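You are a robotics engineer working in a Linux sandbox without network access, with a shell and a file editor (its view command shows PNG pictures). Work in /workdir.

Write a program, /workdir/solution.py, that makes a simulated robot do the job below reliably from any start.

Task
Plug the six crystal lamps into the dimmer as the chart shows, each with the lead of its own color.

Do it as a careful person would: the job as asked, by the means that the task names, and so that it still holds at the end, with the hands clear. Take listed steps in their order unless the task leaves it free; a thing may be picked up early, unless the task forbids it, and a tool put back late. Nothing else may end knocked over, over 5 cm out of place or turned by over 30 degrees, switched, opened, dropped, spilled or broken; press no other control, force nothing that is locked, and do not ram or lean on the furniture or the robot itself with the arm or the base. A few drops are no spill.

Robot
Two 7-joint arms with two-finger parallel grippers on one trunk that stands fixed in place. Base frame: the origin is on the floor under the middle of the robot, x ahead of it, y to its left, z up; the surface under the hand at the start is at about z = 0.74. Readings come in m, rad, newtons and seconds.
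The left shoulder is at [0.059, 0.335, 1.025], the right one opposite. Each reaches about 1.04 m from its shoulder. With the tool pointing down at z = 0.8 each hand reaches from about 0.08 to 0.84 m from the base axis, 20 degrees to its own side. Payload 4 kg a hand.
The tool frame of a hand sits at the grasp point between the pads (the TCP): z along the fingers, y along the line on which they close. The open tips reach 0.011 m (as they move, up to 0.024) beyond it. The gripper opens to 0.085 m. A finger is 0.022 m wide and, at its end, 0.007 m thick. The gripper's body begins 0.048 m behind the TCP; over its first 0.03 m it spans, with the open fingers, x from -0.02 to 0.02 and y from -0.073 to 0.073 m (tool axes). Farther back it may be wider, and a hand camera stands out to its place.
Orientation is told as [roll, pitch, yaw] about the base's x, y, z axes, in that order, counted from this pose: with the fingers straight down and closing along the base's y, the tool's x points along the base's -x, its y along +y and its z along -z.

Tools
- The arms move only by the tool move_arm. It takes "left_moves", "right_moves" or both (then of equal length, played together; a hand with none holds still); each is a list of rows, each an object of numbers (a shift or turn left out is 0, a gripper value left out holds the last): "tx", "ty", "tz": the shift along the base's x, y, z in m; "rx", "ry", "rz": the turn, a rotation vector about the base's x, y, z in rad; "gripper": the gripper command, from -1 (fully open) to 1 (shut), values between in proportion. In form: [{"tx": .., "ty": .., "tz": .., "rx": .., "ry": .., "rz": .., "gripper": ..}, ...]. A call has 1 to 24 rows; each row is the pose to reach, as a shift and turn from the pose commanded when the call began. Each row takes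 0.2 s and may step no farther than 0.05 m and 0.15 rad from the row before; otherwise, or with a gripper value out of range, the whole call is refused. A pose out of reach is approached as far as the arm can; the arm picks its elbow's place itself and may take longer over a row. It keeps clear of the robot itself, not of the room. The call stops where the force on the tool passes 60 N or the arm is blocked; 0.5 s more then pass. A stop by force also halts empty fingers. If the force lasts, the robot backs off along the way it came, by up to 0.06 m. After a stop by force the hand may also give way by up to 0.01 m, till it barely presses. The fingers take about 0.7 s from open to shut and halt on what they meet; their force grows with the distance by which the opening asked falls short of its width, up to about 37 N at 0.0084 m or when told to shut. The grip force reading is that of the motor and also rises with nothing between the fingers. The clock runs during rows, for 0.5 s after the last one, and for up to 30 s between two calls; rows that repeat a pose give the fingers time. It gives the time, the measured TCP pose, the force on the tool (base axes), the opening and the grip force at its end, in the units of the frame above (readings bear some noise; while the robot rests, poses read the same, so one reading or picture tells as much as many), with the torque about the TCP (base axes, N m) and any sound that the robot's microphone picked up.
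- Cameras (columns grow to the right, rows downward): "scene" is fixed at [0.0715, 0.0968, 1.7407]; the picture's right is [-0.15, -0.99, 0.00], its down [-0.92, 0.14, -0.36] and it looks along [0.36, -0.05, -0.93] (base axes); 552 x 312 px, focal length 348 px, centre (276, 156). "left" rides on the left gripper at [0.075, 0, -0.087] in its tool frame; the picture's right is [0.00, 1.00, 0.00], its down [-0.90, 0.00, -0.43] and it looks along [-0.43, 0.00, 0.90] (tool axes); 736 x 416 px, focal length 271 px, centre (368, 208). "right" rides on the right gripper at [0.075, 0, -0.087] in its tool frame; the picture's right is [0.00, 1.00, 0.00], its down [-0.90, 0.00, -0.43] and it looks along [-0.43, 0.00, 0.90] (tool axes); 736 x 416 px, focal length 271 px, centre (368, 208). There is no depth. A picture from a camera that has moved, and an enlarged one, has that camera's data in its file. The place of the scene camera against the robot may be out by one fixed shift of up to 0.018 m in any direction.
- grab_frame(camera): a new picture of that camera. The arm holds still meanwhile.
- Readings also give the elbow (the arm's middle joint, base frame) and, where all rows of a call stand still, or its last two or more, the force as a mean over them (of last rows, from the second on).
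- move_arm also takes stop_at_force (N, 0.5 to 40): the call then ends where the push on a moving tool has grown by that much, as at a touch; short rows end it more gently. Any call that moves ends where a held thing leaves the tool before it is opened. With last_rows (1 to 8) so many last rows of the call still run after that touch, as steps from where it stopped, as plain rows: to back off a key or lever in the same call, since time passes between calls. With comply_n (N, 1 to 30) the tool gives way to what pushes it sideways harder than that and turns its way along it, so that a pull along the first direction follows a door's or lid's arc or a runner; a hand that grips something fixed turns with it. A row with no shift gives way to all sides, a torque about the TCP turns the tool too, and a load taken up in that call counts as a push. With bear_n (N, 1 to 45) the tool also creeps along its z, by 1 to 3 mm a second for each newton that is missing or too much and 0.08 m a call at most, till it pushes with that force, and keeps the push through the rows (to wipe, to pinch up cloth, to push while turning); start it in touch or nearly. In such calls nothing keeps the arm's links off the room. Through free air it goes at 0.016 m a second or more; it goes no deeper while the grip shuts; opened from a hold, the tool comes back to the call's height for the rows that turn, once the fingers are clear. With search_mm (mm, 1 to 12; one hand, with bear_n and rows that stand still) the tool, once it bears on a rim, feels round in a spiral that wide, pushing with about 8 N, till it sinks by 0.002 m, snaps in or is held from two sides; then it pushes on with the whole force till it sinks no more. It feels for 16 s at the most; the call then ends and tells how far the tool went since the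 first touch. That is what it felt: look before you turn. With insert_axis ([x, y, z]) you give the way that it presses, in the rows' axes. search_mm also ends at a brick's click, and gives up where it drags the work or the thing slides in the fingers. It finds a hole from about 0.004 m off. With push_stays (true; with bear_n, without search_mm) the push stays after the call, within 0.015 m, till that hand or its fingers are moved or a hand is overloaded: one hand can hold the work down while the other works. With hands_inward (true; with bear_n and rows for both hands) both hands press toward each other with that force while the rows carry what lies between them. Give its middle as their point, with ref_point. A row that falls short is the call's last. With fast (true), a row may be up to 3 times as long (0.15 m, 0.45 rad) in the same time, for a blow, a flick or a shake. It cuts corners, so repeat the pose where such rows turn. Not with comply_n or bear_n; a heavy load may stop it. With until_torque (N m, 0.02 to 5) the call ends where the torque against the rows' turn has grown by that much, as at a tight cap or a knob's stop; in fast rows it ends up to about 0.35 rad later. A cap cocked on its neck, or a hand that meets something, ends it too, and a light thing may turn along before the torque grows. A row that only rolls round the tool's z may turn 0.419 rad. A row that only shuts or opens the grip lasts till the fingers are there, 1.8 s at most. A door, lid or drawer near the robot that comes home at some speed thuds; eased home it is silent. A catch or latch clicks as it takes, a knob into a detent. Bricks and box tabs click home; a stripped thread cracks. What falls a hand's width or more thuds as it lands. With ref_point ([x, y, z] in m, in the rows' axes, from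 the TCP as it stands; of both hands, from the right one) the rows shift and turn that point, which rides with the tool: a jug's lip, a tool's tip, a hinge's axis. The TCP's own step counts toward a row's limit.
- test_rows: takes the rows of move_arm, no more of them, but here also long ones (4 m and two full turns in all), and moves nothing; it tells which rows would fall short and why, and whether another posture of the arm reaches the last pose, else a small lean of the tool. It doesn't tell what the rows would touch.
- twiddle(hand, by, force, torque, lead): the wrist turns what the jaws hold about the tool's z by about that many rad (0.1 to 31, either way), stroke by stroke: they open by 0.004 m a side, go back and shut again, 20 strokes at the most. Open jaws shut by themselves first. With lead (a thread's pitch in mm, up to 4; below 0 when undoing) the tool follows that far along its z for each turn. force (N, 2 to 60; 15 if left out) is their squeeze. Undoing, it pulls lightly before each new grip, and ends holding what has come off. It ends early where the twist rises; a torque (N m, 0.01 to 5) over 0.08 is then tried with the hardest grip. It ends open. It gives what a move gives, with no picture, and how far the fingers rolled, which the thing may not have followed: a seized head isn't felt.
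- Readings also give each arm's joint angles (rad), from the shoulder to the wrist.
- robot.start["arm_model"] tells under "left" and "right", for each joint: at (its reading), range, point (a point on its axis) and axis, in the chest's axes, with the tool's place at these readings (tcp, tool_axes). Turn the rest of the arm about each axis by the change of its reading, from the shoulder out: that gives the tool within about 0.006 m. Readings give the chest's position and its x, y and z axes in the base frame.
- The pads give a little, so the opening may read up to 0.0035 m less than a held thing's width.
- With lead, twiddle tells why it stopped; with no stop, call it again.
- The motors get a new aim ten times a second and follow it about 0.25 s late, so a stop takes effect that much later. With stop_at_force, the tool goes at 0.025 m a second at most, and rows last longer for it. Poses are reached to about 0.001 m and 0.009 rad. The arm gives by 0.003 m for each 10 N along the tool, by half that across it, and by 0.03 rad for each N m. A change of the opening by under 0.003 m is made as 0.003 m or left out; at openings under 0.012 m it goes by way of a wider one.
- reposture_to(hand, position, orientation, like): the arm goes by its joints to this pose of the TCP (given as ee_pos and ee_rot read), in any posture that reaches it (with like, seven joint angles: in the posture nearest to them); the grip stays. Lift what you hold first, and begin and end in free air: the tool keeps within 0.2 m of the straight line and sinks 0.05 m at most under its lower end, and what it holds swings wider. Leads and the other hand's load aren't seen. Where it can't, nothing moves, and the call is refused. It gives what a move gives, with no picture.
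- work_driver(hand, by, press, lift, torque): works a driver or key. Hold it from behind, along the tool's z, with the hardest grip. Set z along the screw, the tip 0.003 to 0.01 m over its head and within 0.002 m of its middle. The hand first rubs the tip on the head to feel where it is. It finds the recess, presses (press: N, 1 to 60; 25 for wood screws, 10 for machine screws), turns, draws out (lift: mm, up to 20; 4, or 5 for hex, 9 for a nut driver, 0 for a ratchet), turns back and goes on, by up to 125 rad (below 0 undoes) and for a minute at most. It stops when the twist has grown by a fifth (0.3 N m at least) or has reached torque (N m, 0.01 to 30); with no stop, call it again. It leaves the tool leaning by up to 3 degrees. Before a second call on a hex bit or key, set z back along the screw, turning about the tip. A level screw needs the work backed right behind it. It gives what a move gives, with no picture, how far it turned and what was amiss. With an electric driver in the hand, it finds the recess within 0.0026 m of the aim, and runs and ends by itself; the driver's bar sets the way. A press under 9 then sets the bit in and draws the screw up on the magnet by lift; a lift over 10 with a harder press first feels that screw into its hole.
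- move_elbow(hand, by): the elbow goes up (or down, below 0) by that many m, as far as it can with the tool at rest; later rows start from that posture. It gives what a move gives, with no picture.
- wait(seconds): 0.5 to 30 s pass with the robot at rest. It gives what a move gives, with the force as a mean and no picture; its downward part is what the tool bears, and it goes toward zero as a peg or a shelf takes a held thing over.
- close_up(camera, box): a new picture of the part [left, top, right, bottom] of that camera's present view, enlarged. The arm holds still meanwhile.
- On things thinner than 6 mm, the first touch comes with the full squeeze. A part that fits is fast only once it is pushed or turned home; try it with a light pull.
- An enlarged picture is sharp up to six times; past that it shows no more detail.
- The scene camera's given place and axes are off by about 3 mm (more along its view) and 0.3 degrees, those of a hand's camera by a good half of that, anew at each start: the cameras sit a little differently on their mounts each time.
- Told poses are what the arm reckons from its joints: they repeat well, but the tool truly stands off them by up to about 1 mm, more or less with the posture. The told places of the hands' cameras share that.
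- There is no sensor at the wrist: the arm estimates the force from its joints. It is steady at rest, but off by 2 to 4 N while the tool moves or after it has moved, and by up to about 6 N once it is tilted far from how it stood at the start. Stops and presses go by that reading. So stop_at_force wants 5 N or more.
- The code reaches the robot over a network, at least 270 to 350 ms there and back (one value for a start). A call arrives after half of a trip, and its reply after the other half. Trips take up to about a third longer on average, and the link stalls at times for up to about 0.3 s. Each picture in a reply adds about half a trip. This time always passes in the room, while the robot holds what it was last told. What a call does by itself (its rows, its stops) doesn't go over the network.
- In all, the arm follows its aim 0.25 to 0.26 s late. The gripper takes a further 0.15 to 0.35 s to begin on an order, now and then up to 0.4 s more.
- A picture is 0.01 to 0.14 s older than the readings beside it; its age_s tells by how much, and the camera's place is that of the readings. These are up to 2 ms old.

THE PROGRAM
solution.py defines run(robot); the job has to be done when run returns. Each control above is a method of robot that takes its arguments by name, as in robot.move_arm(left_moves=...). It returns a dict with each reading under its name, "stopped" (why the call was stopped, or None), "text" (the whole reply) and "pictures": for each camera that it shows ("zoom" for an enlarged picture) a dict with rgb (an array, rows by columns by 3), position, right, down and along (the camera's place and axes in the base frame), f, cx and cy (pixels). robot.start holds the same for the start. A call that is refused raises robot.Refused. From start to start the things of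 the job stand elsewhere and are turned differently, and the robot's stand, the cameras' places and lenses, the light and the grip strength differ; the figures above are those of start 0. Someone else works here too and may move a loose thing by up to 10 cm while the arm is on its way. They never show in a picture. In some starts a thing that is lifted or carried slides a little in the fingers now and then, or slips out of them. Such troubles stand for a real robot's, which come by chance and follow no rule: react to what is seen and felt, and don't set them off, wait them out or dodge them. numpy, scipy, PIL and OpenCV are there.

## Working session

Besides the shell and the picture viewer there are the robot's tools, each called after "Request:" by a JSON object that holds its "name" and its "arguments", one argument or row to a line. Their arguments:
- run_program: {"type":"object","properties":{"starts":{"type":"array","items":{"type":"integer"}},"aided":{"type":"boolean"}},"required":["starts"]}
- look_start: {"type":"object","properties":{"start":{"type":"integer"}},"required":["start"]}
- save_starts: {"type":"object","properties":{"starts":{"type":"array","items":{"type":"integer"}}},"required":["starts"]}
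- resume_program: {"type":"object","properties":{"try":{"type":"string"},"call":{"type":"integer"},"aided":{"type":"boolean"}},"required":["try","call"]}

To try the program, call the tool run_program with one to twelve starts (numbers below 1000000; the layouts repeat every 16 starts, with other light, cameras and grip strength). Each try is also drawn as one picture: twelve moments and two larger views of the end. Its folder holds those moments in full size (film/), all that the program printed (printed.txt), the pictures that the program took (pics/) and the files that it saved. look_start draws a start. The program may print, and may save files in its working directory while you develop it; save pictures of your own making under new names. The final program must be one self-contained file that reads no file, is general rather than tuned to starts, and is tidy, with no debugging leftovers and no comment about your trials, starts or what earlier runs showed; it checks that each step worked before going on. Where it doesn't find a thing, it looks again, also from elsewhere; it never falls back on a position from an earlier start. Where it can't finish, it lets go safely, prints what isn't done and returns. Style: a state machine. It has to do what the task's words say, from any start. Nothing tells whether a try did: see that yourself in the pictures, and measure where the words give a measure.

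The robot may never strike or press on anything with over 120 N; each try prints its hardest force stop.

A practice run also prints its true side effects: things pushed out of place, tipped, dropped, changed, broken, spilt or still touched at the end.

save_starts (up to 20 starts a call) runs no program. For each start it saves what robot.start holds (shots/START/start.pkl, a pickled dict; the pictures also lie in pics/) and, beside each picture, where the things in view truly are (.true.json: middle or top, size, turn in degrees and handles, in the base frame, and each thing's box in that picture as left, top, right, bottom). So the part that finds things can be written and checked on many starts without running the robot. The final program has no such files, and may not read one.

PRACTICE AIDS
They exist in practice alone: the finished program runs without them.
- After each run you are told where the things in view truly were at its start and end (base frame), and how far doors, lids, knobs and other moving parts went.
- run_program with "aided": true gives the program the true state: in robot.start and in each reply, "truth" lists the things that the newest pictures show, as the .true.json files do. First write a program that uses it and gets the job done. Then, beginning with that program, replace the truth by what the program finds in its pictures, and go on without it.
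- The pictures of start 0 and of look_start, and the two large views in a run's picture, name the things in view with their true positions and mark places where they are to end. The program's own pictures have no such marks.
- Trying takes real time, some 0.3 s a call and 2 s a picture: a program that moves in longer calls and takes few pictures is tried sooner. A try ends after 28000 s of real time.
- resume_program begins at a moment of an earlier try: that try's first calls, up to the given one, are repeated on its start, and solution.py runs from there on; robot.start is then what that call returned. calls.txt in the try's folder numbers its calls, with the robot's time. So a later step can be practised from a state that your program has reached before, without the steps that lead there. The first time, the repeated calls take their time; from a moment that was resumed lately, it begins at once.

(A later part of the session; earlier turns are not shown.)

Request:
{"name": "run_program", "arguments": {
  "starts": [1032,1033,1034,1035,1036,1037,1038,1039]
}}

```text
start 1032: the program ran to its end; ended at 1012 s after 445 calls; force stops 0; side effects: none; picture: runs/051_start1032/film.png
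truly, at the start (base frame, m): yellow lead middle [0.348, 0.347, 0.743]; yellow plug middle [0.46, 0.382, 0.746], turned -89.0 degrees; yellow plug middle [0.461, 0.314, 0.746], turned -89.0 degrees; purple lead middle [0.304, 0.081, 0.743]; purple plug middle [0.409, 0.136, 0.746], turned -79.0 degrees; purple plug middle [0.422, 0.069, 0.746], turned -79.0 degrees; pink lead middle [0.384, 0.103, 0.748]; pink plug middle [0.498, 0.111, 0.746], turned -102.0 degrees; pink plug middle [0.484, 0.044, 0.746], turned -102.0 degrees; green lead middle [0.343, -0.05, 0.743]; green plug middle [0.45, -0.1, 0.746], turned -99.0 degrees; green plug middle [0.46, -0.033, 0.746], turned -99.0 degrees; white lead middle [0.309, -0.142, 0.743]; white plug middle [0.396, -0.222, 0.746], turned -116.0 degrees; white plug middle [0.426, -0.16, 0.746], turned -116.0 degrees; blue lead middle [0.329, -0.322, 0.743]
truly, at the end (base frame, m): yellow lead middle [0.449, 0.115, 0.756]; yellow plug middle [0.534, 0.255, 0.77], turned -90.0 degrees; yellow plug middle [0.533, -0.027, 0.769], turned -89.0 degrees; purple lead middle [0.45, 0.213, 0.754]; purple plug middle [0.534, 0.073, 0.77], turned -90.0 degrees; pink lead middle [0.441, -0.045, 0.756]; pink plug middle [0.534, 0.039, 0.77], turned -90.0 degrees; pink plug middle [0.534, -0.175, 0.77], turned -90.0 degrees; green lead middle [0.442, 0.025, 0.756]; green plug middle [0.534, -0.06, 0.77], turned -90.0 degrees; green plug middle [0.533, 0.155, 0.77], turned -90.0 degrees; white lead middle [0.45, -0.233, 0.754]; white plug middle [0.534, -0.375, 0.77], turned -90.0 degrees; white plug middle [0.534, -0.093, 0.77], turned -90.0 degrees; blue lead middle [0.449, -0.134, 0.758]; blue plug middle [0.534, -0.275, 0.77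], turned -90.0 degrees

start 1033: the program ran to its end; ended at 1014 s after 446 calls; force stops 0; side effects: none; picture: runs/051_start1033/film.png
truly, at the start (base frame, m): yellow lead middle [0.376, 0.336, 0.743]; yellow plug middle [0.483, 0.385, 0.746], turned -82.0 degrees; yellow plug middle [0.492, 0.318, 0.746], turned -82.0 degrees; purple lead middle [0.348, 0.176, 0.744]; purple plug middle [0.436, 0.251, 0.746], turned -61.0 degrees; purple plug middle [0.467, 0.191, 0.746], turned -69.0 degrees; pink lead middle [0.368, 0.116, 0.744]; pink plug middle [0.485, 0.124, 0.746], turned -104.0 degrees; pink plug middle [0.471, 0.057, 0.746], turned -100.0 degrees; green lead middle [0.355, -0.004, 0.743]; green plug middle [0.443, -0.082, 0.746], turned -115.0 degrees; green plug middle [0.472, -0.02, 0.746], turned -115.0 degrees; white lead middle [0.317, -0.193, 0.743]; white plug middle [0.426, -0.237, 0.746], turned -96.0 degrees; white plug middle [0.433, -0.17, 0.746], turned -96.0 degrees; blue lead middle [0.344, -0.283, 0.743]
truly, at the end (base frame, m): yellow lead middle [0.455, 0.122, 0.755]; yellow plug middle [0.534, 0.255, 0.77], turned -90.0 degrees; yellow plug middle [0.534, -0.026, 0.77], turned -90.0 degrees; purple lead middle [0.465, 0.193, 0.76]; purple plug middle [0.534, 0.355, 0.77], turned -90.0 degrees; purple plug middle [0.534, 0.073, 0.77], turned -90.0 degrees; pink lead middle [0.449, -0.037, 0.757]; pink plug middle [0.534, 0.04, 0.77], turned -91.0 degrees; pink plug middle [0.534, -0.175, 0.77], turned -90.0 degrees; green lead middle [0.443, 0.029, 0.755]; green plug middle [0.534, -0.059, 0.77], turned -90.0 degrees; green plug middle [0.534, 0.155, 0.77], turned -90.0 degrees; white lead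 middle [0.45, -0.233, 0.753]; white plug middle [0.534, -0.375, 0.77], turned -90.0 degrees; white plug middle [0.534, -0.092, 0.77], turned -90.0 degrees; blue lead middle [0.449, -0.134, 0.757]

start 1034: the program ran to its end; ended at 1213 s after 527 calls; force stops 0; side effects: none; picture: runs/051_start1034/film.png
truly, at the start (base frame, m): yellow lead middle [0.273, 0.335, 0.743]; yellow plug middle [0.389, 0.359, 0.746], turned -95.0 degrees; yellow plug middle [0.382, 0.291, 0.746], turned -95.0 degrees; purple lead middle [0.328, 0.254, 0.743]; purple plug middle [0.45, 0.253, 0.746], turned -115.0 degrees; purple plug middle [0.421, 0.192, 0.746], turned -115.0 degrees; pink lead middle [0.273, 0.077, 0.743]; pink plug middle [0.392, 0.081, 0.746], turned -94.0 degrees; pink plug middle [0.375, 0.033, 0.746], turned -98.0 degrees; green lead middle [0.335, -0.034, 0.743]; green plug middle [0.418, -0.118, 0.746], turned -119.0 degrees; green plug middle [0.452, -0.058, 0.746], turned -118.0 degrees; white lead middle [0.327, -0.252, 0.743]; white plug middle [0.446, -0.251, 0.746], turned -77.0 degrees; white plug middle [0.424, -0.188, 0.746], turned -68.0 degrees; blue lead middle [0.307, -0.391, 0.743]
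truly, at the end (base frame, m): yellow lead middle [0.4, 0.12, 0.759]; yellow plug middle [0.484, 0.255, 0.77], turned -90.0 degrees; yellow plug middle [0.484, -0.027, 0.77], turned -90.0 degrees; purple lead middle [0.4, 0.212, 0.756]; purple plug middle [0.484, 0.355, 0.77], turned -90.0 degrees; purple plug middle [0.484, 0.073, 0.77], turned -90.0 degrees; pink lead middle [0.397, -0.046, 0.754]; pink plug middle [0.484, 0.039, 0.77], turned -90.0 degrees; pink plug middle [0.484, -0.175, 0.77], turned -90.0 degrees; green lead middle [0.393, 0.022, 0.753]; green plug middle [0.484, -0.059, 0.77], turned -90.0 degrees; green plug middle [0.484, 0.155, 0.77], turned -90.0 degrees; white lead middle [0.4, -0.233, 0.754]; white plug middle [0.484, -0.375, 0.77], turned -90.0 degrees; white plug middle [0.484, -0.093, 0.77], turned -90.0 degrees; blue lead middle [0.4, -0.137, 0.754]

start 1035: the program ran to its end; ended at 1033 s after 446 calls; force stops 0; side effects: none; picture: runs/051_start1035/film.png
truly, at the start (base frame, m): yellow lead middle [0.262, 0.215, 0.742]; yellow plug middle [0.378, 0.24, 0.746], turned -94.0 degrees; yellow plug middle [0.371, 0.174, 0.746], turned -97.0 degrees; purple lead middle [0.345, 0.186, 0.743]; purple plug middle [0.458, 0.221, 0.746], turned -89.0 degrees; purple plug middle [0.458, 0.153, 0.746], turned -89.0 degrees; pink lead middle [0.346, 0.083, 0.743]; pink plug middle [0.464, 0.076, 0.746], turned -110.0 degrees; pink plug middle [0.441, 0.012, 0.746], turned -110.0 degrees; green lead middle [0.333, -0.07, 0.743]; green plug middle [0.439, -0.123, 0.746], turned -100.0 degrees; green plug middle [0.45, -0.056, 0.746], turned -100.0 degrees; white lead middle [0.269, -0.097, 0.743];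 white plug middle [0.375, -0.148, 0.746], turned -99.0 degrees; white plug middle [0.386, -0.081, 0.746], turned -99.0 degrees; blue lead middle [0.383, -0.387, 0.743]
truly, at the end (base frame, m): yellow lead middle [0.449, 0.114, 0.758]; yellow plug middle [0.534, 0.255, 0.77], turned -90.0 degrees; yellow plug middle [0.534, -0.026, 0.77], turned -90.0 degrees; purple lead middle [0.45, 0.213, 0.753]; purple plug middle [0.534, 0.073, 0.77], turned -90.0 degrees; pink lead middle [0.434, -0.062, 0.754]; pink plug middle [0.534, 0.039, 0.77], turned -90.0 degrees; pink plug middle [0.534, -0.175, 0.77], turned -90.0 degrees; green lead middle [0.434, 0.048, 0.752]; green plug middle [0.534, -0.059, 0.77], turned -90.0 degrees; green plug middle [0.533, 0.155, 0.769], turned -90.0 degrees; white lead middle [0.45, -0.233, 0.753]; white plug middle [0.534, -0.375, 0.77], turned -90.0 degrees; white plug middle [0.534, -0.093, 0.77], turned -90.0 degrees; blue lead middle [0.449, -0.134, 0.755]; blue plug middle [0.534, -0.275, 0.77], turned -90.0 degrees

start 1036: the program ran to its end; ended at 968 s after 437 calls; force stops 0; side effects: none; picture: runs/051_start1036/film.png
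truly, at the start (base frame, m): yellow lead middle [0.302, 0.16, 0.744]; yellow plug middle [0.378, 0.251, 0.747], turned -57.0 degrees; yellow plug middle [0.416, 0.193, 0.747], turned -56.0 degrees; purple lead middle [0.387, 0.195, 0.743]; purple plug middle [0.497, 0.237, 0.746], turned -86.0 degrees; purple plug middle [0.502, 0.169, 0.746], turned -86.0 degrees; pink lead middle [0.324, 0.038, 0.743]; pink plug middle [0.437, 0.069, 0.746], turned -92.0 degrees; pink plug middle [0.435, 0.001, 0.746], turned -92.0 degrees; green lead middle [0.384, -0.078, 0.743]; green plug middle [0.487, -0.136, 0.746], turned -103.0 degrees; green plug middle [0.502, -0.07, 0.746], turned -103.0 degrees; white lead middle [0.36, -0.264, 0.743]; white plug middle [0.478, -0.264, 0.746], turned -73.0 degrees; white plug middle [0.459, -0.198, 0.746], turned -73.0 degrees; blue lead middle [0.337, -0.37, 0.743]
truly, at the end (base frame, m): yellow lead middle [0.449, 0.113, 0.754]; yellow plug middle [0.534, 0.255, 0.77], turned -90.0 degrees; yellow plug middle [0.534, -0.026, 0.77], turned -90.0 degrees; purple lead middle [0.45, 0.215, 0.753]; purple plug middle [0.534, 0.355, 0.77], turned -90.0 degrees; purple plug middle [0.534, 0.073, 0.77], turned -90.0 degrees; pink lead middle [0.435, -0.068, 0.752]; pink plug middle [0.534, 0.04, 0.77], turned -90.0 degrees; pink plug middle [0.534, -0.175, 0.77], turned -90.0 degrees; green lead middle [0.434, 0.046, 0.753]; green plug middle [0.534, -0.059, 0.77], turned -91.0 degrees; green plug middle [0.534, 0.155, 0.77], turned -90.0 degrees; white lead middle [0.45, -0.234, 0.754]; white plug middle [0.534, -0.375, 0.77], turned -90.0 degrees; white plug middle [0.534, -0.092, 0.77], turned -90.0 degrees; blue lead middle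 [0.448, -0.135, 0.758]

start 1037: the program ran to its end; ended at 1040 s after 473 calls; force stops 0; side effects: none; picture: runs/051_start1037/film.png
truly, at the start (base frame, m): yellow lead middle [0.249, 0.3, 0.74]; yellow plug middle [0.365, 0.319, 0.746], turned -97.0 degrees; yellow plug middle [0.356, 0.252, 0.746], turned -97.0 degrees; purple lead middle [0.249, 0.089, 0.74]; purple plug middle [0.36, 0.129, 0.746], turned -87.0 degrees; purple plug middle [0.364, 0.061, 0.747], turned -87.0 degrees; pink lead middle [0.364, 0.067, 0.743]; pink plug middle [0.45, 0.117, 0.746], turned -57.0 degrees; pink plug middle [0.487, 0.06, 0.746], turned -57.0 degrees; green lead middle [0.341, -0.093, 0.743]; green plug middle [0.451, -0.134, 0.746], turned -93.0 degrees; green plug middle [0.456, -0.066, 0.746], turned -93.0 degrees; white lead middle [0.311, -0.192, 0.743]; white plug middle [0.422, -0.232, 0.746], turned -93.0 degrees; white plug middle [0.426, -0.164, 0.746], turned -93.0 degrees; blue lead middle [0.321, -0.376, 0.743]
truly, at the end (base frame, m): yellow lead middle [0.45, 0.115, 0.753]; yellow plug middle [0.534, 0.255, 0.77], turned -90.0 degrees; yellow plug middle [0.534, -0.026, 0.77], turned -90.0 degrees; purple lead middle [0.45, 0.213, 0.754]; purple plug middle [0.534, 0.073, 0.77], turned -90.0 degrees; pink lead middle [0.447, -0.05, 0.755]; pink plug middle [0.533, 0.039, 0.77], turned -88.0 degrees; pink plug middle [0.534, -0.175, 0.77], turned -90.0 degrees; green lead middle [0.454, 0.014, 0.756]; green plug middle [0.534, -0.059, 0.77], turned -90.0 degrees; green plug middle [0.534, 0.155, 0.77], turned -90.0 degrees; white lead middle [0.465, -0.21, 0.761]; white plug middle [0.534, -0.375, 0.77],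 turned -91.0 degrees; white plug middle [0.534, -0.092, 0.77], turned -90.0 degrees; blue lead middle [0.453, -0.141, 0.757]; blue plug middle [0.534, -0.275, 0.77], turned -90.0 degrees

start 1038: the program ran to its end; ended at 1019 s after 463 calls; force stops 0; side effects: none; picture: runs/051_start1038/film.png
truly, at the start (base frame, m): yellow lead middle [0.304, 0.195, 0.743]; yellow plug middle [0.412, 0.249, 0.746], turned -82.0 degrees; yellow plug middle [0.418, 0.182, 0.746], turned -85.0 degrees; purple lead middle [0.336, 0.19, 0.745]; purple plug middle [0.449, 0.219, 0.746], turned -92.0 degrees; purple plug middle [0.448, 0.15, 0.746], turned -93.0 degrees; pink lead middle [0.345, 0.077, 0.743]; pink plug middle [0.461, 0.097, 0.746], turned -97.0 degrees; pink plug middle [0.453, 0.03, 0.746], turned -97.0 degrees; green lead middle [0.328, -0.057, 0.743]; green plug middle [0.441, -0.091, 0.746], turned -90.0 degrees; green plug middle [0.441, -0.023, 0.746], turned -90.0 degrees; white lead middle [0.282, -0.137, 0.742]; white plug middle [0.372, -0.214, 0.746], turned -114.0 degrees; white plug middle [0.399, -0.151, 0.746], turned -114.0 degrees; blue lead middle [0.384, -0.432, 0.743]
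truly, at the end (base frame, m): yellow lead middle [0.449, 0.115, 0.756]; yellow plug middle [0.533, 0.255, 0.77], turned -90.0 degrees; yellow plug middle [0.534, -0.026, 0.77], turned -90.0 degrees; purple lead middle [0.45, 0.214, 0.754]; purple plug middle [0.533, 0.355, 0.77], turned -90.0 degrees; purple plug middle [0.534, 0.073, 0.77], turned -90.0 degrees; pink lead middle [0.439, -0.047, 0.754]; pink plug middle [0.534, 0.04, 0.77], turned -90.0 degrees; pink plug middle [0.534, -0.175, 0.77], turned -90.0 degrees; green lead middle [0.444, 0.023, 0.755]; green plug middle [0.534, -0.059, 0.77], turned -90.0 degrees; green plug middle [0.534, 0.155, 0.77], turned -90.0 degrees; white lead middle [0.45, -0.233, 0.754]; white plug middle [0.534, -0.375, 0.77], turned -90.0 degrees; white plug middle [0.534, -0.092, 0.77], turned -90.0 degrees; blue lead middle [0.448, -0.134, 0.756]

start 1039: the program ran to its end; ended at 1009 s after 440 calls; force stops 0; side effects: none; picture: runs/051_start1039/film.png
truly, at the start (base frame, m): yellow lead middle [0.257, 0.243, 0.741]; yellow plug middle [0.344, 0.322, 0.746], turned -65.0 degrees; yellow plug middle [0.374, 0.261, 0.746], turned -65.0 degrees; purple lead middle [0.362, 0.205, 0.745]; purple plug middle [0.48, 0.225, 0.746], turned -87.0 degrees; purple plug middle [0.469, 0.163, 0.746], turned -99.0 degrees; pink lead middle [0.368, 0.094, 0.743]; pink plug middle [0.486, 0.098, 0.746], turned -103.0 degrees; pink plug middle [0.468, 0.033, 0.746], turned -106.0 degrees; green lead middle [0.346, -0.062, 0.743]; green plug middle [0.445, -0.126, 0.746], turned -106.0 degrees; green plug middle [0.464, -0.061, 0.746], turned -106.0 degrees; white lead middle [0.342, -0.218,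 0.743]; white plug middle [0.457, -0.245, 0.746], turned -87.0 degrees; white plug middle [0.453, -0.177, 0.746], turned -87.0 degrees; blue lead middle [0.379, -0.353, 0.743]
truly, at the end (base frame, m): yellow lead middle [0.449, 0.114, 0.756]; yellow plug middle [0.534, 0.255, 0.77], turned -90.0 degrees; yellow plug middle [0.534, -0.026, 0.77], turned -90.0 degrees; purple lead middle [0.45, 0.213, 0.754]; purple plug middle [0.534, 0.073, 0.77], turned -90.0 degrees; pink lead middle [0.439, -0.052, 0.753]; pink plug middle [0.534, 0.04, 0.77], turned -90.0 degrees; pink plug middle [0.534, -0.175, 0.77], turned -90.0 degrees; green lead middle [0.434, 0.042, 0.754]; green plug middle [0.534, -0.06, 0.77], turned -90.0 degrees; green plug middle [0.533, 0.155, 0.77], turned -89.0 degrees; white lead middle [0.449, -0.232, 0.752]; white plug middle [0.534, -0.375, 0.77], turned -91.0 degrees; white plug middle [0.533, -0.093, 0.769], turned -90.0 degrees; blue lead middle [0.476, -0.135, 0.765]; blue plug middle [0.534, -0.275, 0.77], turned -90.0 degrees
```

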